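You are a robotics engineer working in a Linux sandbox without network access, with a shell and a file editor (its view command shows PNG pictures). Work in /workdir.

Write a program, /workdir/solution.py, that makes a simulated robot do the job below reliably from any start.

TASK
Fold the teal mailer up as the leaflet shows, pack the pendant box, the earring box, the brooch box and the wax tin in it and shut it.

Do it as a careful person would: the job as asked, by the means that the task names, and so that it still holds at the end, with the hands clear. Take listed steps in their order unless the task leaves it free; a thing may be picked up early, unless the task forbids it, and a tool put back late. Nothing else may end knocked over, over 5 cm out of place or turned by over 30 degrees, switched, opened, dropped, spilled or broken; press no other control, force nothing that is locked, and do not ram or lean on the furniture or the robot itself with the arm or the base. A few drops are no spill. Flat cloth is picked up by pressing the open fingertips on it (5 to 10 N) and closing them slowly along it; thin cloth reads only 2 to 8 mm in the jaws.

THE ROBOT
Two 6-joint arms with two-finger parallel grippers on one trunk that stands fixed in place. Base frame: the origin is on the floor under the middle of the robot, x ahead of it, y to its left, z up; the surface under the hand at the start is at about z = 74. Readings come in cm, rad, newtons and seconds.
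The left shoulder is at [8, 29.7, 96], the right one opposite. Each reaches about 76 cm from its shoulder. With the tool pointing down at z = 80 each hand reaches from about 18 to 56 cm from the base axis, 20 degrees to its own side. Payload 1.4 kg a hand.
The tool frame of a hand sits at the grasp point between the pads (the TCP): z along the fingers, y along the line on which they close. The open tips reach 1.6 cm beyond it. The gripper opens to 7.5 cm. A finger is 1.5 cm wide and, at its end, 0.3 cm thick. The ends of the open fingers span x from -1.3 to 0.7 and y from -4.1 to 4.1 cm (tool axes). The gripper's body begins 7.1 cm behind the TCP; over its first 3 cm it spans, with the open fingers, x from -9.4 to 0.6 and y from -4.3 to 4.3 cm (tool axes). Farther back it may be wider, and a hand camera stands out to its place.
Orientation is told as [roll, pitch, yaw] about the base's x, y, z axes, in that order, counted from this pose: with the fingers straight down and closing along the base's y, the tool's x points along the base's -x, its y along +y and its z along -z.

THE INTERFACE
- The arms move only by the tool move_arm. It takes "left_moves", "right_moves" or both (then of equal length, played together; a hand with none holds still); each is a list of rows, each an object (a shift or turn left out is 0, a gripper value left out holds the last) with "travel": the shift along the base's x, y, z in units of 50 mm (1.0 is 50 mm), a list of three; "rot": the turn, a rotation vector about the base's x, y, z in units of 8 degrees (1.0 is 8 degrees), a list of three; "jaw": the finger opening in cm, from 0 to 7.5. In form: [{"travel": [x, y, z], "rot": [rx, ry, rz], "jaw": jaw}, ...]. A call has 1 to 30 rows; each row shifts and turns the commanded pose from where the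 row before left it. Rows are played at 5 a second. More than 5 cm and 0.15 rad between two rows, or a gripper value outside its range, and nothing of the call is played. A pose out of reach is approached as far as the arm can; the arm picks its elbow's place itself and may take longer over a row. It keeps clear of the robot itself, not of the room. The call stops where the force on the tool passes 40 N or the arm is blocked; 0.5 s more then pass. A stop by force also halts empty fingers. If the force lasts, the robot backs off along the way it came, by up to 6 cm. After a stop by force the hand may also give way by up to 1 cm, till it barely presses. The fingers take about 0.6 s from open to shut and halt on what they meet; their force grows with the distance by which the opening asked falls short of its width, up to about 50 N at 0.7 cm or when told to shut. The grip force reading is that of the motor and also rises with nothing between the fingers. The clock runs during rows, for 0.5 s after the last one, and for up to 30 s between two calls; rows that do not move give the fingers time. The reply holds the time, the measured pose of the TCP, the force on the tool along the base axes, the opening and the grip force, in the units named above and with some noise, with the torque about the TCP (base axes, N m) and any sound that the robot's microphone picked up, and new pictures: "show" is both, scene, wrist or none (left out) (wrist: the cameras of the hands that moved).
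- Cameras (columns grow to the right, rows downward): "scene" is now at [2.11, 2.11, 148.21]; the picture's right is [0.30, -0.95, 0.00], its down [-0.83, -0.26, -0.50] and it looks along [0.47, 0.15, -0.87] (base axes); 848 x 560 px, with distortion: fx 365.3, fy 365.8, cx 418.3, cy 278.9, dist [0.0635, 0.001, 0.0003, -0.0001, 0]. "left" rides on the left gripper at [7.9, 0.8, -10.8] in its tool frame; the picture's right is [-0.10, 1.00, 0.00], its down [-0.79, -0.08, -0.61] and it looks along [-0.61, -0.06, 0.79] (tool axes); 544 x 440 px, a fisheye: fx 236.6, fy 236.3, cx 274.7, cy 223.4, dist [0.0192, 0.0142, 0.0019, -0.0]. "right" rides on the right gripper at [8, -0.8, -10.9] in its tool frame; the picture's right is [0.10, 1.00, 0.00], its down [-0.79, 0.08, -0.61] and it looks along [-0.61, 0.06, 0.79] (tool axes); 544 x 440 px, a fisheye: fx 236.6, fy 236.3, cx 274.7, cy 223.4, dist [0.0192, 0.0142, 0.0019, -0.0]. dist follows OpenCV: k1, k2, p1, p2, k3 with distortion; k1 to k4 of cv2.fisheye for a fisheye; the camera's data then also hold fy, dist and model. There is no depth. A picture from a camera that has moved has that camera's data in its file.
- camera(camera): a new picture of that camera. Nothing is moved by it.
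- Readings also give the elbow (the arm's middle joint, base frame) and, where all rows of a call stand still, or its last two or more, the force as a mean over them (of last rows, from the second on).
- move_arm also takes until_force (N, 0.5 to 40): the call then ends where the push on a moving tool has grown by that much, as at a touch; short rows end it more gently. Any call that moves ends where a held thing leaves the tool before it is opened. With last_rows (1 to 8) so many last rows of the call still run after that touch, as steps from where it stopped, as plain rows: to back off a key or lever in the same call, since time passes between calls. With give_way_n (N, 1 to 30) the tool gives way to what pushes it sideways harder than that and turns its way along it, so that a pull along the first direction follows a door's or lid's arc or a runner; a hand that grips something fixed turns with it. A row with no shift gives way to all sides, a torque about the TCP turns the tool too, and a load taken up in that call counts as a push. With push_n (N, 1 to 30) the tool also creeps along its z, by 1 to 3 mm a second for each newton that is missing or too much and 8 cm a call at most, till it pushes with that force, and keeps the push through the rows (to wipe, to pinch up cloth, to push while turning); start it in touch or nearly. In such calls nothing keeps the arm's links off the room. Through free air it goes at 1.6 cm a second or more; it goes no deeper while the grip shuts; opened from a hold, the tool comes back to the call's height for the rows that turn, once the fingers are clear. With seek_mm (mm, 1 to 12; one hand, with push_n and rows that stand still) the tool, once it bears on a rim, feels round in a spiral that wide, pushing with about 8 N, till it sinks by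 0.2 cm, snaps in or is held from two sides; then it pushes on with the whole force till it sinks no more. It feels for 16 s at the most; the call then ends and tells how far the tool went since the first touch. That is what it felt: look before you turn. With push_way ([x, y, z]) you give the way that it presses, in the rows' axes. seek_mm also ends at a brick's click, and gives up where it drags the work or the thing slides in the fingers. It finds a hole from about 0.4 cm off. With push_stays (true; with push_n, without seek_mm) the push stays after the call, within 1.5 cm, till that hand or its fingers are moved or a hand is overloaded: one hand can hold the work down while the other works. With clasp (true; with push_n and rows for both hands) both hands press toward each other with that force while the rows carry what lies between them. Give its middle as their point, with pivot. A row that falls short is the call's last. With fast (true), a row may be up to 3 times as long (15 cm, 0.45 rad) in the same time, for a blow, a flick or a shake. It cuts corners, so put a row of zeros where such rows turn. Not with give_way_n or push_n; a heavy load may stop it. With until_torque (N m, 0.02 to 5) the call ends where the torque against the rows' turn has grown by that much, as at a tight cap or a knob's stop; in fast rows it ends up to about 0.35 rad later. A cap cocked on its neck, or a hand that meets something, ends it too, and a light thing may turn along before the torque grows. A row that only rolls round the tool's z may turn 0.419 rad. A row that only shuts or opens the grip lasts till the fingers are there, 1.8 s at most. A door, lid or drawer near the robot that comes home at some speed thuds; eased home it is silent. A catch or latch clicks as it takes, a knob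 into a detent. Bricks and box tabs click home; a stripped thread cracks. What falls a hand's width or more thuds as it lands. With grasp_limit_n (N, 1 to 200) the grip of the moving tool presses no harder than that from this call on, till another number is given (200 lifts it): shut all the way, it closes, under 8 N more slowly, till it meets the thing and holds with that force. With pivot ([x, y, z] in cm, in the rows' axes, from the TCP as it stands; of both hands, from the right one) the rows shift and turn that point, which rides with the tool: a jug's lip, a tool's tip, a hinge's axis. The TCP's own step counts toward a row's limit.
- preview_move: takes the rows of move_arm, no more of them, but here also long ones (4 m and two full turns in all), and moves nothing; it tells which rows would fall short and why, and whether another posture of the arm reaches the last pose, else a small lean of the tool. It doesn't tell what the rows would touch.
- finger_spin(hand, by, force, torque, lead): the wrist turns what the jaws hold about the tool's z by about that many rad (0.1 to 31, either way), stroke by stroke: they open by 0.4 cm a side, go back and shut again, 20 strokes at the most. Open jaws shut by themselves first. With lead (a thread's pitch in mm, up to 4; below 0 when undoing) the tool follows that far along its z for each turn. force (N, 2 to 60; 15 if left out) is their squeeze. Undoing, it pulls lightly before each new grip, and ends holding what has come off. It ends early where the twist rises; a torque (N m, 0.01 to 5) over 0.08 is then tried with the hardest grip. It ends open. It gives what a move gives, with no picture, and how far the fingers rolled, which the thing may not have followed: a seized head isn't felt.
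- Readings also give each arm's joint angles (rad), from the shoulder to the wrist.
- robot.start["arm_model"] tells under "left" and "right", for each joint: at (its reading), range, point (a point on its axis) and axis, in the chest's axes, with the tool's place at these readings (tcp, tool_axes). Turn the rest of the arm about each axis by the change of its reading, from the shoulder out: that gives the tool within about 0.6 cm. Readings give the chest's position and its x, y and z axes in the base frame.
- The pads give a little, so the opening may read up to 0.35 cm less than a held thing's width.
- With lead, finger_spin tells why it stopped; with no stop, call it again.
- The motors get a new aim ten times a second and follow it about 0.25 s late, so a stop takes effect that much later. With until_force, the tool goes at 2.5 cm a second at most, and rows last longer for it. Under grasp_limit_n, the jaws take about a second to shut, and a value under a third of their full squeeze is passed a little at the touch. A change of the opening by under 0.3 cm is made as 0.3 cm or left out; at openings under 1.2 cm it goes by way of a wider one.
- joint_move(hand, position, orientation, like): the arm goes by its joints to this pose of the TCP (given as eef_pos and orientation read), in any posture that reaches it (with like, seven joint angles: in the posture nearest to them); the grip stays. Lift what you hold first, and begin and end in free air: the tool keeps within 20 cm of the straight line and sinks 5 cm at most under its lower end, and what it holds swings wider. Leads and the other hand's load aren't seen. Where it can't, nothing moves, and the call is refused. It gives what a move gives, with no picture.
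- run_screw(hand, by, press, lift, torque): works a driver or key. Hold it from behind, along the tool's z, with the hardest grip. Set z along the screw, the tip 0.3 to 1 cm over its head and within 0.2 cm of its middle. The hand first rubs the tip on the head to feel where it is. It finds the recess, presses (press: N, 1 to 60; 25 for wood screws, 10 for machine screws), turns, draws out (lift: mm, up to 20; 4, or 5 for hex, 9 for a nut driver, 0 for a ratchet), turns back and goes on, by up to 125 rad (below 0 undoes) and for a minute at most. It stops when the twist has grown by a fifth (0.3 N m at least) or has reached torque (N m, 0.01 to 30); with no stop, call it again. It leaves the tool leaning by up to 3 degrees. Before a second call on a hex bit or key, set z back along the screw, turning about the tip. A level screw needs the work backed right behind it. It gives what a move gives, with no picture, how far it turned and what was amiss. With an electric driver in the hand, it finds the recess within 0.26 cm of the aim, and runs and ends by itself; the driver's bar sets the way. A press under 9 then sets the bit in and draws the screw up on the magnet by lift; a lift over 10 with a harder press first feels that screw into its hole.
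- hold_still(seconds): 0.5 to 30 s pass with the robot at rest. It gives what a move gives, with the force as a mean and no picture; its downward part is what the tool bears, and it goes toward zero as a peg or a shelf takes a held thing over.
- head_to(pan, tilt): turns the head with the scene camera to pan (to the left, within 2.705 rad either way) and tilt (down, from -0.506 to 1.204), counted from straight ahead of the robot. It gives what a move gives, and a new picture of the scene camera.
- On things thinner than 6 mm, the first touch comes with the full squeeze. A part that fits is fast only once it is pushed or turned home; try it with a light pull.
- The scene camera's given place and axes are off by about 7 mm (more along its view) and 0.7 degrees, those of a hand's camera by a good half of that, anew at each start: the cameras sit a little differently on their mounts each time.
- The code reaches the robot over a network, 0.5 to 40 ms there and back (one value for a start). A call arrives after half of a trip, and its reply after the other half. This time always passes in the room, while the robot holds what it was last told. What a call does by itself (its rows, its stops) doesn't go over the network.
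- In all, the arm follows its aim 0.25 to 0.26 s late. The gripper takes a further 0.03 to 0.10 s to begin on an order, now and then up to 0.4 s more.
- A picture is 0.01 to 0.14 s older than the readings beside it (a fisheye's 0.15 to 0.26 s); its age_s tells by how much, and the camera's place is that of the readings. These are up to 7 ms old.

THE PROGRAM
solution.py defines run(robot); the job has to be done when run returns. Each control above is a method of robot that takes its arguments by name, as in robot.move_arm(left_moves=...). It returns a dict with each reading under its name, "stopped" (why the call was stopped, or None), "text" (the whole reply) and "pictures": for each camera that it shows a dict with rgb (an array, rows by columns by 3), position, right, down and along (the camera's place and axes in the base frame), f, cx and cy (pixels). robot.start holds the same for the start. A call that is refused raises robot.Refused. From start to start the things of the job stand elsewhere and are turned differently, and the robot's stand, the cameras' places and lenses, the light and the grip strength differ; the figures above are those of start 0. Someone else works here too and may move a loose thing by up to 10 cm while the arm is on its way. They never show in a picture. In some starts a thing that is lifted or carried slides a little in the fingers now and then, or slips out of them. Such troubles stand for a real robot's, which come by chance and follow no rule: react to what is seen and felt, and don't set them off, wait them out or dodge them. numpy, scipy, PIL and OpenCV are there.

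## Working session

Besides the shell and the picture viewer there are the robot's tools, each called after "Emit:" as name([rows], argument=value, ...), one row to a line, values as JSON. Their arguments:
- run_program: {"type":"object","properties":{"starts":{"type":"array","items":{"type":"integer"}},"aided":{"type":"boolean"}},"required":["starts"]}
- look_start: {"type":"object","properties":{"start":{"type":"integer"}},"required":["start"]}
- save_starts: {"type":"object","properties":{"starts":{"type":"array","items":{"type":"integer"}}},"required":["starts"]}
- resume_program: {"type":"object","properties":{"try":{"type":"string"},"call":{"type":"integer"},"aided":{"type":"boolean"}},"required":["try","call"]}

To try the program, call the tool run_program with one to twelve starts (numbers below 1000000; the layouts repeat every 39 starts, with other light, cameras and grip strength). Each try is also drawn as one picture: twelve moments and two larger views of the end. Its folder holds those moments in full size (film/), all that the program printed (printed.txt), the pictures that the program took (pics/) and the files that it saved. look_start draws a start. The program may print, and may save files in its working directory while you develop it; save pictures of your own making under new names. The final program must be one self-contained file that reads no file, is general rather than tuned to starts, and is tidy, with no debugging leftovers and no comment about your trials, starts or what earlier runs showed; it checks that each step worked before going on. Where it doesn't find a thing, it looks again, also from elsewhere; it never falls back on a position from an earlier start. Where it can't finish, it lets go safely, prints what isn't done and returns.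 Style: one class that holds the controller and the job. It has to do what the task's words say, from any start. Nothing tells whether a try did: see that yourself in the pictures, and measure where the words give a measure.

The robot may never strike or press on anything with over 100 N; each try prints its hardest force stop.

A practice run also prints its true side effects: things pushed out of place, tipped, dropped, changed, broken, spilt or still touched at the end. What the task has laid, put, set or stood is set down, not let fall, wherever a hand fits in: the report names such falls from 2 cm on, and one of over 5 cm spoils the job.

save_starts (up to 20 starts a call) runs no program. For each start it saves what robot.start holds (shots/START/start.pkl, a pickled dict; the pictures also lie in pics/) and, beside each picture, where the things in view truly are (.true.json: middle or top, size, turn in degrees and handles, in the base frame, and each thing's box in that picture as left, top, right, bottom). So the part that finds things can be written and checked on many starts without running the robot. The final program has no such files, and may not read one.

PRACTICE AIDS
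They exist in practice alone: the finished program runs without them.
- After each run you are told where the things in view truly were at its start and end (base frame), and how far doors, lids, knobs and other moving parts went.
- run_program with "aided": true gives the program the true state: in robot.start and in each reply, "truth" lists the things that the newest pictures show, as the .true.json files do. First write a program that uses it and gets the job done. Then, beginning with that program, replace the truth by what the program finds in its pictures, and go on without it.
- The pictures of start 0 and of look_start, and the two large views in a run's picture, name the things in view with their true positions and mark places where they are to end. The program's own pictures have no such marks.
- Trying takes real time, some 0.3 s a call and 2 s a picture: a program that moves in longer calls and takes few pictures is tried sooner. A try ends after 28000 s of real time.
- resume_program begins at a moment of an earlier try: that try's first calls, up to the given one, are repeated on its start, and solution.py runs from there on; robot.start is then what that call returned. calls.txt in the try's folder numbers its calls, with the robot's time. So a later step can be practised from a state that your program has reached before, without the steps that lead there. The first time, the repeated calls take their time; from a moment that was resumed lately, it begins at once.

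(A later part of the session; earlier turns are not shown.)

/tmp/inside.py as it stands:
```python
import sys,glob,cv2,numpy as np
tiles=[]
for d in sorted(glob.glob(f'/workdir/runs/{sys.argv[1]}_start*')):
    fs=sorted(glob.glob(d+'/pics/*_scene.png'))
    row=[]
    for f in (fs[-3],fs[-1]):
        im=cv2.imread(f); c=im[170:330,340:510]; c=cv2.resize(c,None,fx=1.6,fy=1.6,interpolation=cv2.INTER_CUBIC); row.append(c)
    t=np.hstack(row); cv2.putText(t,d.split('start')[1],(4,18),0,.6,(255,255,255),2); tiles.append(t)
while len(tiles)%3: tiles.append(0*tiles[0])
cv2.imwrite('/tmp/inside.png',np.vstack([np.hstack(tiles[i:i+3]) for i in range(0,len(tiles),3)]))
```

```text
truly, at the start (base frame, cm): teal mailer middle [44.4, -5.1, 74.1], turned -74.0 degrees; pendant box middle [61.9, 18.3, 74.9], turned -109.0 degrees; teal mailer inside top [44.8, -5.0, 74.3], turned -74.0 degrees; earring box middle [66.7, -18.6, 74.9], turned -125.0 degrees; brooch box middle [54.9, -29.5, 74.9], turned -48.0 degrees; wax tin middle [42.9, 25.8, 74.8], turned -141.0 degrees; teal mailer right front ear middle [39.9, -17.4, 74.1], turned to -0.0 degrees (shut 90.0, open 0.0); teal mailer front wall middle [36.9, -7.2, 74.1], turned to 0.0 degrees (shut 90.0, open 0.0); teal mailer right outer wall middle [47.5, -16.1, 74.1], turned to -0.0 degrees (shut 90.0, open 0.0); teal mailer right wall top middle [48.3, -19.0, 74.1], turned to -0.0 degrees (shut 90.0, open 0.0); teal mailer right inner wall middle [49.1, -21.8, 74.1], turned to -0.0 degrees (shut 90.0, open 0.0); teal mailer left front ear middle [34.2, 3.2, 74.1], turned to -0.0 degrees (shut 90.0, open 0.0); teal mailer left inner wall middle [39.7, 11.7, 74.1], turned to -0.0 degrees (shut 90.0, open 0.0); teal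 mailer right back ear middle [54.7, -13.3, 74.1], turned to 0.0 degrees (shut 90.0, open 0.0); teal mailer left wall top middle [40.5, 8.9, 74.1], turned to -0.0 degrees (shut 90.0, open 0.0); teal mailer left outer wall middle [41.3, 6.0, 74.1], turned to -0.0 degrees (shut 90.0, open 0.0)
truly, at the end (base frame, cm): teal mailer left wall top middle [42.1, 9.1, 79.4], turned to 91.7 degrees (shut 90.0, open 0.0); teal mailer left outer wall middle [42.1, 9.4, 76.8], turned to 89.5 degrees (shut 90.0, open 0.0); teal mailer left inner wall middle [42.1, 8.7, 76.9], turned to 87.5 degrees (shut 90.0, open 0.0); teal mailer left lid wing middle [42.1, 8.3, 77.3], turned to 88.8 degrees (shut 90.0, open 0.0); teal mailer right wall top middle [41.9, -8.0, 79.4], turned to 92.6 degrees (shut 90.0, open 0.0); teal mailer right outer wall middle [41.9, -8.3, 76.8], turned to 89.5 degrees (shut 90.0, open 0.0); teal mailer right inner wall middle [41.9, -7.6, 76.8], turned to 86.6 degrees (shut 90.0, open 0.0); teal mailer right lid wing middle [42.0, -7.2, 77.3], turned to 88.8 degrees (shut 90.0, open 0.0); teal mailer front wall middle [36.8, 0.6, 76.8], turned to 89.1 degrees (shut 90.0, open 0.0); teal mailer lid middle [42.0, 0.6, 79.2], turned to 91.3 degrees (shut 90.0, open 0.0)
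truly, parts that move: teal mailer right front ear turns from 90 (shut) to 0 (open) degrees: -0 at the start, -22.4 to 140.5 on the way, 89.4 at the end; teal mailer front wall turns from 90 (shut) to 0 (open) degrees: 0 at the start, 0 to 144.3 on the way, 89.1 at the end; teal mailer right outer wall turns from 90 (shut) to 0 (open) degrees: -0 at the start, -0 to 90.5 on the way, 89.5 at the end; teal mailer right wall top turns from 90 (shut) to 0 (open) degrees: -0 at the start, -0 to 99.3 on the way, 92.6 at the end; teal mailer right inner wall turns from 90 (shut) to 0 (open) degrees: -0 at the start, -0 to 110.7 on the way, 86.6 at the end; teal mailer left front ear turns from 90 (shut) to 0 (open) degrees: -0 at the start, -22.4 to 143.6 on the way, 89.4 at the end; teal mailer left inner wall turns from 90 (shut) to 0 (open) degrees: -0 at the start, -0.3 to 111.4 on the way, 87.5 at the end; teal mailer right back ear turns from 90 (shut) to 0 (open) degrees: 0 at the start, -7.7 to 136.8 on the way, 89.4 at the end
While trying to lay the things ready: the jaws missed the pendant box.
While trying to raise the front wall: a move was cut short (stopped in row 20 (right hand): the force on the tool passed its limit at 40 N (the readings are from after the stop); the commanded pose is now the measured one).
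The mailer is folded, packed and shut.

start 279: the program ran to its end; ended at 1432 s after 655 calls; force stops 2, the hardest at 40 N; side effects: none; picture: runs/135_start279/film.png
truly, at the start (base frame, cm): teal mailer middle [34.9, 6.6, 74.1], turned -104.0 degrees; pendant box middle [57.7, 17.3, 74.9], turned 18.0 degrees; teal mailer inside top [35.3, 6.5, 74.3], turned -104.0 degrees; earring box middle [32.4, -19.0, 74.9], turned 42.0 degrees; brooch box middle [52.4, -24.3, 74.9], turned -41.0 degrees; wax tin middle [29.7, 30.6, 74.8], turned -33.0 degrees; teal mailer left front ear middle [30.0, 18.9, 74.1], turned to -0.0 degrees (shut 90.0, open 0.0); teal mailer left wall top middle [38.3, 20.7, 74.1], turned to -0.0 degrees (shut 90.0, open 0.0); teal mailer left outer wall middle [37.6, 17.8, 74.1], turned to -0.0 degrees (shut 90.0, open 0.0); teal mailer left inner wall middle [39.0, 23.5, 74.1], turned to -0.0 degrees (shut 90.0, open 0.0); teal mailer right front ear middle [24.9, -2.0, 74.1], turned to -0.0 degrees (shut 90.0, open 0.0); teal mailer right wall top middle [31.5, -7.5, 74.1], turned to -0.0 degrees (shut 90.0, open 0.0); teal mailer right inner wall middle [30.8, -10.3, 74.1], turned to -0.0 degrees (shut 90.0, open 0.0); teal mailer right outer wall middle [32.2, -4.6, 74.1], turned to -0.0 degrees (shut 90.0, open 0.0); teal mailer left back ear middle [44.9, 15.2, 74.1], turned to 0.0 degrees (shut 90.0, open 0.0); teal mailer front wall middle [27.3, 8.5, 74.1], turned to 0.0 degrees (shut 90.0, open 0.0)
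truly, at the end (base frame, cm): teal mailer right wall top middle [43.2, -9.0, 79.4], turned to 91.5 degrees (shut 90.0, open 0.0); teal mailer left wall top middle [43.2, 8.0, 79.4], turned to 93.0 degrees (shut 90.0, open 0.0); teal mailer right outer wall middle [43.2, -9.3, 76.8], turned to 89.5 degrees (shut 90.0, open 0.0); teal mailer left outer wall middle [43.2, 8.4, 76.8], turned to 89.5 degrees (shut 90.0, open 0.0); teal mailer right inner wall middle [43.2, -8.6, 76.9], turned to 87.7 degrees (shut 90.0, open 0.0); teal mailer left inner wall middle [43.2, 7.7, 76.8], turned to 86.2 degrees (shut 90.0, open 0.0); teal mailer left lid wing middle [43.2, 7.3, 77.3], turned to 88.8 degrees (shut 90.0, open 0.0); teal mailer front wall middle [38.0, -0.5, 76.8], turned to 89.1 degrees (shut 90.0, open 0.0); teal mailer lid middle [43.2, -0.5, 79.2], turned to 91.3 degrees (shut 90.0, open 0.0)
truly, parts that move: teal mailer left front ear turns from 90 (shut) to 0 (open) degrees: -0 at the start, -22.1 to 139.9 on the way, 89.4 at the end; teal mailer left wall top turns from 90 (shut) to 0 (open) degrees: -0 at the start, -0 to 106.7 on the way, 93 at the end; teal mailer left outer wall turns from 90 (shut) to 0 (open) degrees: -0 at the start, -0 to 90.5 on the way, 89.5 at the end; teal mailer left inner wall turns from 90 (shut) to 0 (open) degrees: -0 at the start, -3.9 to 108.1 on the way, 86.2 at the end; teal mailer right front ear turns from 90 (shut) to 0 (open) degrees: -0 at the start, -22.1 to 139.5 on the way, 89.4 at the end; teal mailer right wall top turns from 90 (shut) to 0 (open) degrees: -0 at the start, -0 to 98.1 on the way, 91.5 at the end; teal mailer right inner wall turns from 90 (shut) to 0 (open) degrees: -0 at the start, -0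 to 111.2 on the way, 87.7 at the end; teal mailer right outer wall turns from 90 (shut) to 0 (open) degrees: -0 at the start, -0 to 90.5 on the way, 89.5 at the end
While trying to lift the front wall: a move was cut short (stopped in row 3 (right hand): the force on the tool passed its limit at 40 N (the readings are from after the stop); the commanded pose is now the measured one).
While trying to raise the front wall: a move was cut short (stopped in row 20 (right hand): the force on the tool passed its limit at 40 N (the readings are from after the stop); the commanded pose is now the measured one).
The mailer is folded, packed and shut.

start 280: the program ran to its end; ended at 1354 s after 625 calls; force stops 0; side effects: none; picture: runs/135_start280/film.png
truly, at the start (base frame, cm): teal mailer middle [45.8, -8.0, 74.1], turned -113.0 degrees; pendant box middle [44.7, 17.2, 74.9], turned 3.0 degrees; teal mailer inside top [46.1, -8.1, 74.3], turned -113.0 degrees; earring box middle [45.2, -32.5, 74.9], turned 153.0 degrees; brooch box middle [60.3, -31.4, 74.9], turned -124.0 degrees; wax tin middle [57.2, 19.5, 74.8], turned 149.0 degrees; teal mailer right front ear middle [34.5, -14.8, 74.1], turned to -0.0 degrees (shut 90.0, open 0.0); teal mailer right wall top middle [40.1, -21.3, 74.1], turned to -0.0 degrees (shut 90.0, open 0.0); teal mailer right inner wall middle [39.0, -24.0, 74.1], turned to -0.0 degrees (shut 90.0, open 0.0); teal mailer right outer wall middle [41.3, -18.5, 74.1], turned to -0.0 degrees (shut 90.0, open 0.0); teal mailer front wall middle [38.6, -4.9, 74.1], turned to 0.0 degrees (shut 90.0, open 0.0); teal mailer right back ear middle [48.7, -20.8, 74.1], turned to 0.0 degrees (shut 90.0, open 0.0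); teal mailer back wall middle [53.0, -11.0, 74.1], turned to -0.0 degrees (shut 90.0, open 0.0); teal mailer left front ear middle [42.9, 4.9, 74.1], turned to -0.0 degrees (shut 90.0, open 0.0); teal mailer right lid wing middle [56.3, -22.8, 74.1], turned to 0.0 degrees (shut 90.0, open 0.0); teal mailer left outer wall middle [50.3, 2.6, 74.1], turned to -0.0 degrees (shut 90.0, open 0.0)
truly, at the end (base frame, cm): teal mailer left wall top middle [42.6, 9.5, 79.4], turned to 92.1 degrees (shut 90.0, open 0.0); teal mailer left outer wall middle [42.6, 9.8, 76.8], turned to 89.5 degrees (shut 90.0, open 0.0); teal mailer left inner wall middle [42.6, 9.1, 76.9], turned to 87.1 degrees (shut 90.0, open 0.0); teal mailer left lid wing middle [42.6, 8.7, 77.3], turned to 88.8 degrees (shut 90.0, open 0.0); teal mailer right wall top middle [42.9, -7.6, 79.4], turned to 93.1 degrees (shut 90.0, open 0.0); teal mailer right outer wall middle [42.9, -7.9, 76.8], turned to 89.5 degrees (shut 90.0, open 0.0); teal mailer right inner wall middle [42.9, -7.2, 76.8], turned to 86.1 degrees (shut 90.0, open 0.0); teal mailer right lid wing middle [42.9, -6.8, 77.3], turned to 88.8 degrees (shut 90.0, open 0.0); teal mailer front wall middle [37.5, 0.9, 76.8], turned to 89.1 degrees (shut 90.0, open 0.0); teal mailer lid middle [42.8, 1.0, 79.2], turned to 91.3 degrees (shut 90.0, open 0.0); teal mailer back wall middle [47.8, 1.1, 76.8], turned to 91.4 degrees (shut 90.0, open 0.0)
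truly, parts that move: teal mailer right front ear turns from 90 (shut) to 0 (open) degrees: -0 at the start, -25.3 to 138.8 on the way, 89.4 at the end; teal mailer right wall top turns from 90 (shut) to 0 (open) degrees: -0 at the start, -0 to 102.7 on the way, 93.1 at the end; teal mailer right inner wall turns from 90 (shut) to 0 (open) degrees: -0 at the start, -1.3 to 111.1 on the way, 86.1 at the end; teal mailer right outer wall turns from 90 (shut) to 0 (open) degrees: -0 at the start, -0 to 90.5 on the way, 89.5 at the end; teal mailer front wall turns from 90 (shut) to 0 (open) degrees: 0 at the start, 0 to 145.4 on the way, 89.1 at the end; teal mailer right back ear turns from 90 (shut) to 0 (open) degrees: 0 at the start, -8.2 to 138.8 on the way, 89.4 at the end; teal mailer back wall turns from 90 (shut) to 0 (open) degrees: -0 at the start, -0.1 to 91.5 on the way, 91.4 at the end; teal mailer left front ear turns from 90 (shut) to 0 (open) degrees: -0 at the start, -25.3 to 139.4 on the way, 89.4 at the end
While trying to pack the pendant box: the pendant box is not where it was.
The mailer is folded, packed and shut.

start 281: the program ran to its end; ended at 1297 s after 596 calls; force stops 0; side effects: none; picture: runs/135_start281/film.png
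truly, at the start (base frame, cm): teal mailer middle [29.8, 1.1, 74.1], turned -126.0 degrees; pendant box middle [50.1, 24.3, 74.9], turned 38.0 degrees; teal mailer inside top [30.1, 0.9, 74.3], turned -126.0 degrees; earring box middle [48.2, -23.7, 74.9], turned -55.0 degrees; brooch box middle [35.7, -31.8, 74.9], turned 101.0 degrees; wax tin middle [53.9, 13.6, 74.8], turned 103.0 degrees; teal mailer right back ear middle [29.6, -12.0, 74.1], turned to 0.0 degrees (shut 90.0, open 0.0); teal mailer right lid wing middle [36.5, -15.8, 74.1], turned to 0.0 degrees (shut 90.0, open 0.0); teal mailer right outer wall middle [22.9, -8.1, 74.1], turned to -0.0 degrees (shut 90.0, open 0.0); teal mailer right wall top middle [21.2, -10.5, 74.1], turned to -0.0 degrees (shut 90.0, open 0.0); teal mailer right inner wall middle [19.4, -12.9, 74.1], turned to -0.0 degrees (shut 90.0, open 0.0); teal mailer back wall middle [36.0, -3.5, 74.1], turned to -0.0 degrees (shut 90.0, open 0.0); teal mailer lid middle [42.2, -8.0, 74.1], turned to -0.0 degrees (shut 90.0, open 0.0); teal mailer right front ear middle [17.2, -2.9, 74.1], turned to -0.0 degrees (shut 90.0, open 0.0); teal mailer tuck flap middle [48.0, -12.3, 74.1], turned to -0.0 degrees (shut 90.0, open 0.0); teal mailer front wall middle [23.5, 5.8, 74.1], turned to 0.0 degrees (shut 90.0, open 0.0)
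truly, at the end (base frame, cm): teal mailer right wall top middle [41.5, -8.6, 79.4], turned to 92.0 degrees (shut 90.0, open 0.0); teal mailer left wall top middle [41.6, 8.5, 79.4], turned to 92.8 degrees (shut 90.0, open 0.0); teal mailer right outer wall middle [41.5, -8.9, 76.8], turned to 89.5 degrees (shut 90.0, open 0.0); teal mailer right inner wall middle [41.5, -8.2, 76.9], turned to 87.2 degrees (shut 90.0, open 0.0); teal mailer right lid wing middle [41.6, -7.8, 77.3], turned to 88.8 degrees (shut 90.0, open 0.0); teal mailer left outer wall middle [41.6, 8.8, 76.8], turned to 89.5 degrees (shut 90.0, open 0.0); teal mailer left inner wall middle [41.6, 8.1, 76.8], turned to 86.4 degrees (shut 90.0, open 0.0); teal mailer left lid wing middle [41.7, 7.7, 77.3], turned to 88.8 degrees (shut 90.0, open 0.0); teal mailer front wall middle [36.4, 0.0, 76.8], turned to 89.1 degrees (shut 90.0, open 0.0); teal mailer lid middle [41.6, 0.0, 79.2], turned to 91.2 degrees (shut 90.0, open 0.0); teal mailer back wall middle [46.7, -0.1, 76.8], turned to 91.4 degrees (shut 90.0, open 0.0)
truly, parts that move: teal mailer right back ear turns from 90 (shut) to 0 (open) degrees: 0 at the start, -6.5 to 136.5 on the way, 89.4 at the end; teal mailer right lid wing turns from 90 (shut) to 0 (open) degrees: 0 at the start, 0 to 146.2 on the way, 88.8 at the end; teal mailer right outer wall turns from 90 (shut) to 0 (open) degrees: -0 at the start, -0 to 90.5 on the way, 89.5 at the end; teal mailer right wall top turns from 90 (shut) to 0 (open) degrees: -0 at the start, -0 to 99.4 on the way, 92 at the end; teal mailer right inner wall turns from 90 (shut) to 0 (open) degrees: -0 at the start, -0 to 110.8 on the way, 87.2 at the end; teal mailer back wall turns from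 90 (shut) to 0 (open) degrees: -0 at the start, -0.1 to 91.5 on the way, 91.4 at the end; teal mailer lid turns from 90 (shut) to 0 (open) degrees: -0 at the start, -0.9 to 91.2 on the way, 91.2 at the end; teal mailer right front ear turns from 90 (shut) to 0 (open) degrees: -0 at the start, -17.6 to 140.6 on the way, 89.4 at the end
While trying to lay the things ready: a move was cut short (stopped in row 8 (left hand): the held thing left the tool; the commanded pose is now the measured one).
The mailer is folded, packed and shut.

start 282: the program ran to its end; ended at 1219 s after 564 calls; force stops 0; side effects: none; picture: runs/135_start282/film.png
truly, at the start (base frame, cm): teal mailer middle [47.1, -8.4, 74.1], turned -73.0 degrees; pendant box middle [64.8, 30.3, 74.9], turned -77.0 degrees; teal mailer inside top [47.5, -8.2, 74.3], turned -73.0 degrees; earring box middle [65.8, -26.2, 74.9], turned 30.0 degrees; brooch box middle [71.8, -18.6, 74.9], turned 141.0 degrees; wax tin middle [68.2, 13.2, 74.8], turned 110.0 degrees; teal mailer right front ear middle [42.9, -20.9, 74.1], turned to -0.0 degrees (shut 90.0, open 0.0); teal mailer front wall middle [39.7, -10.6, 74.1], turned to 0.0 degrees (shut 90.0, open 0.0); teal mailer right outer wall middle [50.5, -19.4, 74.1], turned to -0.0 degrees (shut 90.0, open 0.0); teal mailer right wall top middle [51.3, -22.2, 74.1], turned to -0.0 degrees (shut 90.0, open 0.0); teal mailer right inner wall middle [52.2, -25.0, 74.1], turned to -0.0 degrees (shut 90.0, open 0.0); teal mailer right back ear middle [57.6, -16.4, 74.1], turned to 0.0 degrees (shut 90.0, open 0.0); teal mailer left front ear middle [36.6, -0.3, 74.1], turned to -0.0 degrees (shut 90.0, open 0.0); teal mailer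 back wall middle [54.6, -6.1, 74.1], turned to -0.0 degrees (shut 90.0, open 0.0); teal mailer left outer wall middle [43.7, 2.6, 74.1], turned to -0.0 degrees (shut 90.0, open 0.0); teal mailer left wall top middle [42.9, 5.5, 74.1], turned to -0.0 degrees (shut 90.0, open 0.0)
truly, at the end (base frame, cm): teal mailer left wall top middle [41.4, 9.8, 79.4], turned to 92.2 degrees (shut 90.0, open 0.0); teal mailer left outer wall middle [41.4, 10.1, 76.8], turned to 89.5 degrees (shut 90.0, open 0.0); teal mailer right wall top middle [41.4, -7.3, 79.4], turned to 92.8 degrees (shut 90.0, open 0.0); teal mailer left inner wall middle [41.4, 9.4, 76.9], turned to 87.0 degrees (shut 90.0, open 0.0); teal mailer left lid wing middle [41.4, 9.0, 77.3], turned to 88.8 degrees (shut 90.0, open 0.0); teal mailer right outer wall middle [41.4, -7.6, 76.8], turned to 89.5 degrees (shut 90.0, open 0.0); teal mailer right inner wall middle [41.4, -6.9, 76.8], turned to 86.4 degrees (shut 90.0, open 0.0); teal mailer right lid wing middle [41.5, -6.5, 77.3], turned to 88.8 degrees (shut 90.0, open 0.0); teal mailer front wall middle [36.2, 1.2, 76.8], turned to 89.1 degrees (shut 90.0, open 0.0); teal mailer lid middle [41.4, 1.3, 79.2], turned to 91.2 degrees (shut 90.0, open 0.0)
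truly, parts that move: teal mailer right front ear turns from 90 (shut) to 0 (open) degrees: -0 at the start, -11.8 to 140.2 on the way, 89.4 at the end; teal mailer front wall turns from 90 (shut) to 0 (open) degrees: 0 at the start, 0 to 140.4 on the way, 89.1 at the end; teal mailer right outer wall turns from 90 (shut) to 0 (open) degrees: -0 at the start, -0 to 90.5 on the way, 89.5 at the end; teal mailer right wall top turns from 90 (shut) to 0 (open) degrees: -0 at the start, -0 to 101.1 on the way, 92.8 at the end; teal mailer right inner wall turns from 90 (shut) to 0 (open) degrees: -0 at the start, -0.9 to 110.9 on the way, 86.4 at the end; teal mailer right back ear turns from 90 (shut) to 0 (open) degrees: 0 at the start, -7.5 to 137.8 on the way, 89.4 at the end; teal mailer left front ear turns from 90 (shut) to 0 (open) degrees: -0 at the start, -11.8 to 138.7 on the way, 89.4 at the end; teal mailer back wall turns from 90 (shut) to 0 (open) degrees: -0 at the start, -0.1 to 91.5 on the way, 91.4 at the end
The mailer is folded, packed and shut.

start 283: the program ran to its end; ended at 1546 s after 702 calls; force stops 0; side effects: none; picture: runs/135_start283/film.png
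truly, at the start (base frame, cm): teal mailer middle [33.6, 9.9, 74.1], turned 158.0 degrees; pendant box middle [53.7, 29.0, 74.9], turned -126.0 degrees; teal mailer inside top [33.4, 9.5, 74.3], turned 158.0 degrees; earring box middle [46.3, -23.9, 74.9], turned 99.0 degrees; brooch box middle [48.8, -12.9, 74.9], turned 111.0 degrees; wax tin middle [44.8, 27.0, 74.8], turned 160.0 degrees; teal mailer lid middle [27.8, -4.4, 74.1], turned to -0.0 degrees (shut 90.0, open 0.0); teal mailer tuck flap middle [25.1, -11.2, 74.1], turned to -0.0 degrees (shut 90.0, open 0.0); teal mailer back wall middle [30.7, 2.6, 74.1], turned to -0.0 degrees (shut 90.0, open 0.0); teal mailer right lid wing middle [18.9, -0.9, 74.1], turned to 0.0 degrees (shut 90.0, open 0.0); teal mailer left lid wing middle [36.7, -8.1, 74.1], turned to 0.0 degrees (shut 90.0, open 0.0); teal mailer right back ear middle [20.8, 6.8, 74.1], turned to 0.0 degrees (shut 90.0, open 0.0); teal mailer left back ear middle [40.7, -1.2, 74.1], turned to 0.0 degrees (shut 90.0, open 0.0); teal mailer right outer wall middle [22.9, 14.2, 74.1], turned to -0.0 degrees (shut 90.0, open 0.0); teal mailer left outer wall middle [44.3, 5.6, 74.1], turned to -0.0 degrees (shut 90.0, open 0.0); teal mailer right wall top middle [20.1, 15.3, 74.1], turned to -0.0 degrees (shut 90.0, open 0.0)
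truly, at the end (base frame, cm): teal mailer left wall top middle [42.1, 8.5, 79.4], turned to 92.7 degrees (shut 90.0, open 0.0); teal mailer right wall top middle [42.3, -8.5, 79.4], turned to 91.5 degrees (shut 90.0, open 0.0); teal mailer left outer wall middle [42.0, 8.8, 76.8], turned to 89.5 degrees (shut 90.0, open 0.0); teal mailer left inner wall middle [42.1, 8.1, 76.8], turned to 86.5 degrees (shut 90.0, open 0.0); teal mailer left lid wing middle [42.1, 7.7, 77.3], turned to 88.8 degrees (shut 90.0, open 0.0); teal mailer right outer wall middle [42.3, -8.9, 76.8], turned to 89.5 degrees (shut 90.0, open 0.0); teal mailer right inner wall middle [42.3, -8.2, 76.9], turned to 87.7 degrees (shut 90.0, open 0.0); teal mailer right lid wing middle [42.4, -7.8, 77.3], turned to 88.8 degrees (shut 90.0, open 0.0); teal mailer front wall middle [37.0, -0.1, 76.8], turned to 89.0 degrees (shut 90.0, open 0.0); teal mailer lid middle [42.2, 0.0, 79.2], turned to 91.2 degrees (shut 90.0, open 0.0); teal mailer back wall middle [47.3, 0.1, 76.8], turned to 91.4 degrees (shut 90.0, open 0.0)
truly, parts that move: teal mailer lid turns from 90 (shut) to 0 (open) degrees: -0 at the start, -0.8 to 91.2 on the way, 91.2 at the end; teal mailer tuck flap turns from 90 (shut) to 0 (open) degrees: -0 at the start, -1.8 to 140.9 on the way, 88.3 at the end; teal mailer back wall turns from 90 (shut) to 0 (open) degrees: -0 at the start, -0.1 to 91.5 on the way, 91.4 at the end; teal mailer right lid wing turns from 90 (shut) to 0 (open) degrees: 0 at the start, 0 to 145.4 on the way, 88.8 at the end; teal mailer left lid wing turns from 90 (shut) to 0 (open) degrees: 0 at the start, 0 to 145 on the way, 88.8 at the end; teal mailer right back ear turns from 90 (shut) to 0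 (open) degrees: 0 at the start, -7.6 to 137.6 on the way, 89.4 at the end; teal mailer left back ear turns from 90 (shut) to 0 (open) degrees: 0 at the start, -1.2 to 148.8 on the way, 89.4 at the end; teal mailer right outer wall turns from 90 (shut) to 0 (open) degrees: -0 at the start, -0 to 90.5 on the way, 89.5 at the end
The mailer is folded, packed and shut.

start 284: the program ran to its end; ended at 1251 s after 585 calls; force stops 1, the hardest at 40 N; side effects: none; picture: runs/135_start284/film.png
truly, at the start (base frame, cm): teal mailer middle [38.4, -10.7, 74.1], turned -108.0 degrees; pendant box middle [40.9, 20.8, 74.9], turned -50.0 degrees; teal mailer inside top [38.8, -10.9, 74.3], turned -108.0 degrees; earring box middle [55.5, -31.0, 74.9], turned -159.0 degrees; brooch box middle [49.5, -39.3, 74.9], turned 173.0 degrees; wax tin middle [58.7, 16.6, 74.8], turned -41.0 degrees; teal mailer right outer wall middle [34.8, -21.7, 74.1], turned to -0.0 degrees (shut 90.0, open 0.0); teal mailer right wall top middle [33.9, -24.5, 74.1], turned to -0.0 degrees (shut 90.0, open 0.0); teal mailer right front ear middle [27.8, -18.6, 74.1], turned to -0.0 degrees (shut 90.0, open 0.0); teal mailer right inner wall middle [33.0, -27.3, 74.1], turned to -0.0 degrees (shut 90.0, open 0.0); teal mailer right back ear middle [42.3, -23.3, 74.1], turned to 0.0 degrees (shut 90.0, open 0.0); teal mailer front wall middle [31.0, -8.3, 74.1], turned to 0.0 degrees (shut 90.0, open 0.0); teal mailer back wall middle [45.8, -13.2, 74.1], turned to -0.0 degrees (shut 90.0, open 0.0); teal mailer right lid wing middle [50.1, -24.7, 74.1], turned to 0.0 degrees (shut 90.0, open 0.0); teal mailer lid middle [53.1, -15.5, 74.1], turned to -0.0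 degrees (shut 90.0, open 0.0); teal mailer left outer wall middle [41.9, 0.2, 74.1], turned to -0.0 degrees (shut 90.0, open 0.0)
truly, at the end (base frame, cm): teal mailer left wall top middle [40.3, 9.3, 79.4], turned to 91.8 degrees (shut 90.0, open 0.0); teal mailer left outer wall middle [40.3, 9.7, 76.8], turned to 89.5 degrees (shut 90.0, open 0.0); teal mailer left inner wall middle [40.3, 9.0, 76.9], turned to 87.4 degrees (shut 90.0, open 0.0); teal mailer left lid wing middle [40.4, 8.6, 77.3], turned to 88.8 degrees (shut 90.0, open 0.0); teal mailer right wall top middle [40.9, -7.7, 79.4], turned to 93.1 degrees (shut 90.0, open 0.0); teal mailer right outer wall middle [40.9, -8.0, 76.8], turned to 89.5 degrees (shut 90.0, open 0.0); teal mailer right inner wall middle [40.8, -7.3, 76.8], turned to 86.1 degrees (shut 90.0, open 0.0); teal mailer right lid wing middle [40.9, -6.9, 77.3], turned to 88.8 degrees (shut 90.0, open 0.0); teal mailer lid middle [40.6, 0.8, 79.2], turned to 91.3 degrees (shut 90.0, open 0.0); teal mailer front wall middle [35.4, 0.6, 76.8], turned to 89.1 degrees (shut 90.0, open 0.0); teal mailer back wall middle [45.6, 1.0, 76.8], turned to 91.3 degrees (shut 90.0, open 0.0)
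truly, parts that move: teal mailer right outer wall turns from 90 (shut) to 0 (open) degrees: -0 at the start, -0 to 90.5 on the way, 89.5 at the end; teal mailer right wall top turns from 90 (shut) to 0 (open) degrees: -0 at the start, -0 to 103.6 on the way, 93.1 at the end; teal mailer right front ear turns from 90 (shut) to 0 (open) degrees: -0 at the start, -18 to 139.3 on the way, 89.4 at the end; teal mailer right inner wall turns from 90 (shut) to 0 (open) degrees: -0 at the start, -2.6 to 110.8 on the way, 86.1 at the end; teal mailer right back ear turns from 90 (shut) to 0 (open) degrees: 0 at the start, -8 to 141.9 on the way, 89.4 at the end; teal mailer front wall turns from 90 (shut) to 0 (open) degrees: 0 at the start, 0 to 142.7 on the way, 89.1 at the end; teal mailer back wall turns from 90 (shut) to 0 (open) degrees: -0 at the start, -0.1 to 91.5 on the way, 91.3 at the end; teal mailer right lid wing turns from 90 (shut) to 0 (open) degrees: 0 at the start, 0 to 142.2 on the way, 88.8 at the end
While trying to lift the front wall: a move was cut short (stopped in row 7 (right hand): the force on the tool passed its limit at 40 N (the readings are from after the stop); the commanded pose is now the measured one).
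The mailer is folded, packed and shut.

start 285: the program ran to its end; ended at 1208 s after 563 calls; force stops 0; side effects: none; picture: runs/135_start285/film.png
truly, at the start (base frame, cm): teal mailer middle [41.9, 5.9, 74.1], turned -84.0 degrees; pendant box middle [35.6, 30.5, 74.9], turned -111.0 degrees; teal mailer inside top [42.3, 5.9, 74.3], turned -84.0 degrees; earring box middle [56.3, -16.1, 74.9], turned 162.0 degrees; brooch box middle [71.7, 18.8, 74.9], turned 63.0 degrees; wax tin middle [48.8, 29.2, 74.8], turned 85.0 degrees; teal mailer right front ear middle [35.3, -5.6, 74.1], turned to -0.0 degrees (shut 90.0, open 0.0); teal mailer right outer wall middle [43.0, -5.6, 74.1], turned to -0.0 degrees (shut 90.0, open 0.0); teal mailer right wall top middle [43.3, -8.5, 74.1], turned to -0.0 degrees (shut 90.0, open 0.0); teal mailer right inner wall middle [43.6, -11.4, 74.1], turned to -0.0 degrees (shut 90.0, open 0.0); teal mailer front wall middle [34.1, 5.1, 74.1], turned to 0.0 degrees (shut 90.0, open 0.0); teal mailer right back ear middle [50.5, -4.0, 74.1], turned to 0.0 degrees (shut 90.0, open 0.0); teal mailer left front ear middle [33.2, 15.8, 74.1], turned to -0.0 degrees (shut 90.0, open 0.0); teal mailer left wall top middle [40.4, 20.3, 74.1], turned to -0.0 degrees (shut 90.0, open 0.0); teal mailer left outer wall middle [40.7, 17.3, 74.1], turned to -0.0 degrees (shut 90.0, open 0.0); teal mailer left inner wall middle [40.1, 23.2, 74.1], turned to -0.0 degrees (shut 90.0, open 0.0)
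truly, at the end (base frame, cm): teal mailer left wall top middle [42.2, 8.7, 79.4], turned to 92.2 degrees (shut 90.0, open 0.0); teal mailer left outer wall middle [42.2, 9.0, 76.8], turned to 89.5 degrees (shut 90.0, open 0.0); teal mailer right wall top middle [42.5, -8.3, 79.4], turned to 92.9 degrees (shut 90.0, open 0.0); teal mailer left inner wall middle [42.2, 8.3, 76.9], turned to 87.0 degrees (shut 90.0, open 0.0); teal mailer left lid wing middle [42.3, 7.9, 77.3], turned to 88.8 degrees (shut 90.0, open 0.0); teal mailer right outer wall middle [42.5, -8.7, 76.8], turned to 89.5 degrees (shut 90.0, open 0.0); teal mailer right inner wall middle [42.5, -7.9, 76.8], turned to 86.4 degrees (shut 90.0, open 0.0); teal mailer right lid wing middle [42.5, -7.5, 77.3], turned to 88.8 degrees (shut 90.0, open 0.0); teal mailer front wall middle [37.2, 0.1, 76.8], turned to 89.1 degrees (shut 90.0, open 0.0); teal mailer lid middle [42.4, 0.2, 79.2], turned to 91.3 degrees (shut 90.0, open 0.0); teal mailer back wall middle [47.5, 0.3, 76.8], turned to 91.4 degrees (shut 90.0, open 0.0)
truly, parts that move: teal mailer right front ear turns from 90 (shut) to 0 (open) degrees: -0 at the start, -21.5 to 136.8 on the way, 89.4 at the end; teal mailer right outer wall turns from 90 (shut) to 0 (open) degrees: -0 at the start, -0 to 90.5 on the way, 89.5 at the end; teal mailer right wall top turns from 90 (shut) to 0 (open) degrees: -0 at the start, -0 to 104.8 on the way, 92.9 at the end; teal mailer right inner wall turns from 90 (shut) to 0 (open) degrees: -0 at the start, -3.1 to 110.9 on the way, 86.4 at the end; teal mailer front wall turns from 90 (shut) to 0 (open) degrees: 0 at the start, 0 to 144 on the way, 89.1 at the end; teal mailer right back ear turns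 from 90 (shut) to 0 (open) degrees: 0 at the start, -8.3 to 136.7 on the way, 89.4 at the end; teal mailer left front ear turns from 90 (shut) to 0 (open) degrees: -0 at the start, -21.5 to 138.9 on the way, 89.4 at the end; teal mailer left wall top turns from 90 (shut) to 0 (open) degrees: -0 at the start, -0 to 106 on the way, 92.2 at the end
The mailer is folded, packed and shut.

start 286: the program ran to its end; ended at 1395 s after 650 calls; force stops 0; side effects: none; picture: runs/135_start286/film.png
truly, at the start (base frame, cm): teal mailer middle [41.5, -19.7, 74.1], turned -92.0 degrees; pendant box middle [54.9, 13.6, 74.9], turned 2.0 degrees; teal mailer inside top [41.9, -19.7, 74.3], turned -92.0 degrees; earring box middle [55.8, -37.3, 74.9], turned 83.0 degrees; brooch box middle [61.3, -41.0, 74.9], turned -88.0 degrees; wax tin middle [52.5, 2.1, 74.8], turned -57.0 degrees; teal mailer right front ear middle [33.5, -30.1, 74.1], turned to -0.0 degrees (shut 90.0, open 0.0); teal mailer right outer wall middle [41.1, -31.2, 74.1], turned to -0.0 degrees (shut 90.0, open 0.0); teal mailer front wall middle [33.7, -19.4, 74.1], turned to 0.0 degrees (shut 90.0, open 0.0); teal mailer right wall top middle [41.0, -34.2, 74.1], turned to -0.0 degrees (shut 90.0, open 0.0); teal mailer right inner wall middle [40.9, -37.1, 74.1], turned to -0.0 degrees (shut 90.0, open 0.0); teal mailer right back ear middle [48.8, -30.6, 74.1], turned to 0.0 degrees (shut 90.0, open 0.0); teal mailer back wall middle [49.3, -19.9, 74.1], turned to -0.0 degrees (shut 90.0, open 0.0); teal mailer left front ear middle [34.2, -8.7, 74.1], turned to -0.0 degrees (shut 90.0, open 0.0); teal mailer left outer wall middle [41.9, -8.2, 74.1], turned to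 -0.0 degrees (shut 90.0, open 0.0); teal mailer right lid wing middle [56.7, -29.8, 74.1], turned to 0.0 degrees (shut 90.0, open 0.0)
truly, at the end (base frame, cm): teal mailer left wall top middle [40.7, 9.2, 79.4], turned to 91.8 degrees (shut 90.0, open 0.0); teal mailer left outer wall middle [40.7, 9.5, 76.8], turned to 89.5 degrees (shut 90.0, open 0.0); teal mailer right wall top middle [41.7, -7.8, 79.4], turned to 93.4 degrees (shut 90.0, open 0.0); teal mailer left inner wall middle [40.7, 8.8, 76.9], turned to 87.4 degrees (shut 90.0, open 0.0); teal mailer left lid wing middle [40.8, 8.4, 77.3], turned to 88.8 degrees (shut 90.0, open 0.0); teal mailer right outer wall middle [41.7, -8.1, 76.8], turned to 89.5 degrees (shut 90.0, open 0.0); teal mailer right inner wall middle [41.7, -7.4, 76.8], turned to 85.8 degrees (shut 90.0, open 0.0); teal mailer front wall middle [36.0, 0.4, 76.8], turned to 89.1 degrees (shut 90.0, open 0.0); teal mailer lid middle [41.2, 0.7, 79.2], turned to 91.2 degrees (shut 90.0, open 0.0); teal mailer back wall middle [46.3, 1.0, 76.8], turned to 91.4 degrees (shut 90.0, open 0.0)
truly, parts that move: teal mailer right front ear turns from 90 (shut) to 0 (open) degrees: -0 at the start, -12.9 to 140.7 on the way, 89.4 at the end; teal mailer right outer wall turns from 90 (shut) to 0 (open) degrees: -0 at the start, -0 to 90.5 on the way, 89.5 at the end; teal mailer front wall turns from 90 (shut) to 0 (open) degrees: 0 at the start, -0.1 to 140.9 on the way, 89.1 at the end; teal mailer right wall top turns from 90 (shut) to 0 (open) degrees: -0 at the start, -0 to 101.8 on the way, 93.4 at the end; teal mailer right inner wall turns from 90 (shut) to 0 (open) degrees: -0 at the start, -0.9 to 109.9 on the way, 85.8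 at the end; teal mailer right back ear turns from 90 (shut) to 0 (open) degrees: 0 at the start, -7.7 to 139.7 on the way, 89.4 at the end; teal mailer back wall turns from 90 (shut) to 0 (open) degrees: -0 at the start, -0.1 to 91.5 on the way, 91.4 at the end; teal mailer left front ear turns from 90 (shut) to 0 (open) degrees: -0 at the start, -12.9 to 136.2 on the way, 89.4 at the end
While trying to lay the things ready: the jaws missed the earring box.
While trying to lay the things ready: a move was cut short (out of reach).
The mailer is folded, packed and shut.
```

```bash
cd /workdir; sed -n 1560,1716p solution.py
```

```text
        """
        def cornered(lid, pitch, depth=2.0, gap=2.1, down=0, behind=0):
            along, across = np.array([-sin(lid), 0, cos(lid)]), np.array([-cos(lid), 0, -sin(lid)])
            point = [5.15, 2, 5.46] + (9.96 - depth) * along - (0.15 + behind) * across
            return self.to_base(hand, point, ry(-pitch) @ lean(30, 0, -90), gap, [0, 0, -down], [0.7, gap / 2, 1.6])

        start = self.angles['lid']
        pitch = 3 + 0.75 * start
        if start < 15:
            self.pin_ridge(OTHER[hand])
        self.travel(hand, cornered(start, pitch, -4.5, 3.4, behind=1.2), 22)
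        for depth in (-2, -1, 0, 1, 2):
            self.follow(hand, [cornered(start, pitch, depth, 3.4, np.interp(depth, [-2, 0], [0, 2.5]), 1.2)], 0.6)
        self.follow(hand, [cornered(start, pitch, 2, 2.7, 3, 0.5)] * 2 + [cornered(start + 3, pitch, down=3)] * 3)
        self.park(OTHER[hand])
        for lid in (15, 30, 45, 58, 65, 72):
            if lid > start + 3:
                self.angles.update(lid=lid, tuck=90)
                self.follow(hand, [cornered(lid, 0.8 * lid, down=2)], 0.7)
                if np.linalg.norm(self.lag(hand)) > 2.4:
                    self.let_go(hand, 6)
                    raise Trouble('the lid is stuck')
        for stop in ((73, 50, 1.8, 2.5), (74, 35, 1.6, 2.8), (75, 15, 1.6, 3.2), (76, 15, 1.6, 5)):
            self.follow(hand, [cornered(*stop, down=1.5)], 0.7)
        for lid, down in ((82, 2), (90, 3), (92, 6)):
            self.angles['lid'] = lid
            self.follow(hand, [cornered(lid, 12, 1.6, 5, down)], 0.5)
        self.wait(30)

    def press_lid(self, hand):
        """Holds the lid down until its crease has settled, since only friction keeps it shut."""
        def pressing(lid, down):
            point = [5.15 - 8.3 * sin(lid) + 0.15 * cos(lid), 1, 5.46 + 8.3 * cos(lid) + 0.15 * sin(lid)]
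            return point, lean(20, 10, -90), 0, [0, 0, -down]

        self.reach(hand, *pressing(self.angles['lid'] - 15, 0)[:3], 12)
        self.stroke(hand, [pressing(85, 1), pressing(91, 5)], 0.5)
        self.angles.update(lid=90, tuck=90)
        self.wait(30)

    # ---- the job ----

    def first_steps(self):
        """The steps that raise the back and the front wall."""
        angles, lifter = self.angles, max(SIDE, key=self.lid_room(self.place).get)
        if angles['back'] < 12:
            lifter = self.prised or lifter
            prised = angles[f'{lifter} wing'] > 8 and self.tries['prise up a wing'] > self.tries['lift the lid']
            yield 'prise up a wing', prised, 8, lambda: self.prise(lifter)
        start = max(0, angles['back'] - 14)
        yield 'lift the lid', angles['back'] > 30, 5, lambda: self.raise_back(lifter, start, 86, 44)
        yield 'raise the back wall', angles['back'] > 62, 4, lambda: self.raise_back(lifter, start, 154, 78)
        upright = 62 if self.tries['raise the front wall'] > 2 or self.tries['fold the left back ear in'] else 74
        yield 'lift the front wall', angles['front'] > 35, 5, lambda: self.raise_front('left', -0.6, 108, 52)
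        yield 'raise the front wall', angles['front'] > upright, 6, lambda: self.raise_front('left', 1.5, 145, 78)

    def steps(self):
        """The steps in their order: what is to be done, whether it is, how often it may be tried, and how."""
        angles = self.angles
        if not self.packed:
            yield 'find the things', len(self.things) == len(THINGS), 6, self.search
            room = self.elbow_room()
            astray = [name for name, spot in self.things.items()
                      if not (self.inside(spot) or self.is_ready(name, spot, room))]
            move = next((move for name in astray for move in self.ways_aside(name)), None)
            yield 'lay the things ready', move is None, 16, lambda: self.set_aside(*move)
        if angles['front'] < 60:
            yield 'push the mailer into place', self.lies_well(), 60, self.shove
        if not any(angles[f'{hand} outer'] > 27 for hand in SIDE):
            yield from self.first_steps()
        if angles['lid'] < 25:
            yield 'draw the mailer into place', self.lies_well(), 25, self.drag
        if all(angles[f'{hand} outer'] < 22 or self.stands(hand) for hand in SIDE):
            for hand, wall in product(SIDE, ('back', 'front')):
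                ear = f'{hand} {wall} ear'
                enough = 74 if self.tries[f'fold the {ear} in'] < 3 else 68
                yield f'fold the {ear} in', self.stands(hand) or angles[ear] > enough, 7, lambda: self.fold_ear(hand, wall)
        for hand in self.prised, OTHER[self.prised]:    # once the back wall is upright, the bent wing is in its side's way
            lift, crease, roll = f'lift the {hand} wall', f'crease the {hand} wall', f'roll the {hand} wall in'
            bent = angles[f'{hand} top'] + angles[f'{hand} inner'] > 40
            yield lift, angles[f'{hand} outer'] > (18 if bent else 27), 4, lambda: self.lift_side(hand)
            creased = self.stands(hand) or bent and self.tries[crease] > self.tries[roll]
            yield crease, creased, 6, lambda: self.crease_side(hand)
            loose = hand in self.pressed - self.seated      # it may stand on its tab, but would soon spring open
            yield roll, self.stands(hand) and not loose, 6, lambda: self.roll_side(hand)
            yield f'press the {hand} tab home', hand in self.pressed, 8, lambda: self.press_ridge(hand)
        self.boxed, angles['front'], angles['back'] = True, 90, 90
        if not self.packed:
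            for name in SLOTS:
                yield f'pack the {name}', self.inside(self.things[name]), 8, lambda: self.pack(name)
                mend = f'put the fallen {name} right'
                yield mend, name in self.stowed or self.tries[mend] > 5, 7, lambda: self.put_right(name)
            self.packed = True
        if angles['lid'] < 25:
            for hand in SIDE:
                yield f'fold the {hand} wing in', angles[f'{hand} wing'] > 75, 5, lambda: self.fold_wing(hand)
            yield 'bend the tuck flap', angles['tuck'] > 35, 4, lambda: self.bend_tuck('left')
        yield 'shut the lid', angles['lid'] > 65, 4, lambda: self.close_lid('left')
        yield 'press the lid down', angles['back'] + angles['lid'] > 177, 4, lambda: self.press_lid('left')

    def withdraw(self):
        """Puts back what is still carried, lets go and parks the hands."""
        hands = [self.mover, OTHER[self.mover]]
        for _ in range(4):
            try:
                if self.load:
                    self.travel(*self.load, 7)
                    self.load = None
                for hand in hands:
                    self.park(hand)
                return
            except Trouble:
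                with suppress(Trouble):
                    self.make_way(self.mover)
                hands.reverse()
        raise Trouble('the hands cannot get clear')

    def set_up(self):
        """Finds the flat mailer, the flaws of the arms and the cameras, and the free part of the table."""
        for pan, tilt in ((0, 1.05), (0, 1.05), (0.25, 0.95), (-0.25, 0.95)):
            self.reading = self.robot.head_to(pan=pan, tilt=tilt)
            self.withdraw()
            if self.calibrate():
                self.survey(self.snap())
                return self.look()
        raise Trouble('it is not in sight')

    def attempt(self, what, action):
        """Tries a step once, and looks at what has come of it."""
        self.round = self.tries[what]
        self.tries[what] += 1
        try:
            action()
        except Trouble as trouble:
            print(f'While trying to {what}: {trouble}.')
        self.withdraw()
        self.look()

    def run(self):
        what = 'find the flat mailer'
        try:
            self.set_up()
            while step := next((step for step in self.steps() if not step[1]), None):
                what, _, limit, action = step
                if self.tries[what] >= limit:
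                    raise Trouble(f'{limit} tries have failed')
                self.attempt(what, action)
        except Trouble as trouble:
            print(f'Not done: {what}, and all that follows it ({trouble}).')
            with suppress(Trouble):
                self.withdraw()
        else:
            print('The mailer is folded, packed and shut.')


def run(robot):
    Job(robot).run()
```

```bash
cd /workdir; python /tmp/inside.py 135; grep -n "def raise_front" -A48 solution.py; grep -n "def pin\b\|def pin(" -A30 solution.py; sed -n 430,470p solution.py
```

```text
1119:    def raise_front(self, hand, pin, far, rest):
1120-        """Gets under the front wall and folds it over that far, to stay at rest.
1121-
1122-        The other hand tips the mailer back at first, and then pins the floor at u = pin: the farther
1123-        ahead, the better the floor stays down, but the less room the wall has.
1124-        """
1125-        def tipping(angle):
1126-            angle = self.angles['back'] - angle
1127-            return [5.15 + 14.5 * cos(angle) - 0.4 * sin(angle), 4.5, 0.15 + 14.5 * sin(angle)], lean(30, 15, -90)
1128-
1129-        def pressed(angle, force=3.3):
1130-            reach = np.interp(angle, [0, 40, 90], [4.7, 4.5, 4.2])
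1131-            along, across = np.array([-cos(angle), 0, sin(angle)]), np.array([sin(angle), 0, cos(angle)])
1132-            late = np.interp(angle, [20, 120], [0, 1])
1133-            return ([-5.15, -2.5, 0.15] + reach * along - 0.3 * across,
1134-                    lean(12 + 18 * late, 29 + 19 * late, -90 - 25 * late),
1135-                    0, force * across * np.interp(angle, [8, 30, 135, 145], [0, 1, 1, 1.8]))
1136-
1137-        self.reach(hand, [-12, -2.5, 1], pressed(0)[1], 0, 4)
1138-        other, under = OTHER[hand], ([-8.7, -2.5, 0.75 - np.clip(self.lag(hand)[2], 0, 0.5)], pressed(55)[1])
1139-        if self.angles['front'] < 25:
1140-            self.reach(other, *tipping(-14), 0, 12)
1141-            self.sweep(other, tipping, [-5, 4, 13, 22], step=0.6)
1142-            self.stroke(hand, [under], 0.7)
1143-        self.hold_down(other, pin, 2.8, lean(43, 3, -90), 23)
1144-        self.stroke(hand, [under], 0.7)
1145-        way = [angle for angle in (45, 65, 80, 95, *range(108, 144, 4)) if angle < far]     # slowly near the other hand
1146-        self.sweep(hand, pressed, [*way, far], step=0.8)
1147-        self.wait(5)
1148-        self.sweep(hand, lambda angle: pressed(angle, 0), np.linspace(far - 15, rest - 8, 4), step=1.2)
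1149-        self.angles['front'] = rest
1150-        point, axes = pressed(rest - 8)[:2]
1151-        self.stroke(hand, [(point + away, axes) for away in ([-1.2, 1, 1], [-2, 9, 3])], 2)
1152-
1153-    def fold_ear(self, hand, wall):
1154-        """Folds an ear far in, so that it stays inside the side wall. A low push spares the wall's own crease."""
1155-        ear, sign = f'{hand} {wall} ear', 1 if wall == 'back' else -1
1156-        rot, shift = fold(self.angles)[wall]
1157-
1158-        def pressed(angle, force=1.1, reach=None):
1159-            reach = reach or np.interp(angle, [0, 60], [4.0, 3.7])
1160-            along, across = np.array([0, cos(angle), sin(angle)]), np.array([0, -sin(angle), cos(angle)])
1161-            late = np.interp(angle, [30, 120], [0, 1])
1162-            axes = (lean(45, 27 - 10 * late, -108 - 12 * late) if wall == 'back'
1163-                    else lean(42, 18 - 18 * late, -90 + 20 * late))
1164-            low = np.interp(angle, [-25, 0, 60, 135], [1.6, 1.6, 1.6, 1.0] if wall == 'back' else [2.5, 1.6, 1.5, 1.0])
1165-            return (rot @ ([sign * (5.15 + low), 8.5, 0.15] + reach * along - 0.3 * across) + shift, axes,
1166-                    0, force * rot @ across * np.interp(angle, [0, 20], [0, 1]))
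1167-
            if 'heard: click' in self.reading['text']:
                self.seated.add(self.rolled)
            stopped = self.reading['stopped']
            if stopped or 'out of reach' in self.reading['text']:
                self.adrift.update(SIDE if stopped else paths)
            if stopped and 'left the tool' in stopped and self.load:
                self.load = None
            elif stopped and 'left the tool' in stopped:
                # Only card has slid between the fingers: press again, and go on from that row.
                first += int(re.search(r'row (\d+)', stopped)[1])
                for hand in SIDE:
                    path = paths.get(hand, [(self.joints[hand], None, self.push[hand])])
                    q, jaw, push = path[min(first, len(path)) - 1]
                    paths[hand] = [(q, jaw, k * push) for k in (0, 0.25, 0.5, 0.75, 1)] + path[first:]
                    self.aim[hand] = self.read_pose(hand)
                return self.play(paths)
            if stopped or 'out of reach' in self.reading['text']:
                for hand in SIDE if stopped else paths:
                    self.take_aim(hand)
                raise Trouble(f'a move was cut short ({stopped or "out of reach"})')

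    def line(self, hand, poses, step, start=None):
        """A path along straight lines through poses (TCP, axes, jaw, push), step cm a row."""
        q, _, push = start or (self.joints[hand], None, self.push[hand])
        tcp, rot = self.true_pose(hand, q)
        path = []
        for goal, axes, jaw, force in poses:
            turn = turn_between(rot, axes)
            begin, end = tcp + rot @ TIP, goal + axes @ TIP
            count = int(max(1, np.ceil(np.linalg.norm(end - begin) / step - 0.01),
                            np.ceil(np.linalg.norm(turn) / 0.12 + np.linalg.norm((force - push)[:3]) / 4)))
            for k in np.arange(1, count + 1) / count:
                now = spin(turn * k) @ rot
                q, spare = self.inverse(hand, begin + (end - begin) * k - now @ TIP, now, q)
                if spare < 0:
                    raise Trouble(f'the {hand} hand cannot reach {np.round(end)}')
                path.append((q, jaw, push + (force - push) * k))
            tcp, rot, push = goal, axes, force
        return path

    def swing(self, hand, start, goal, height, jaw):
```

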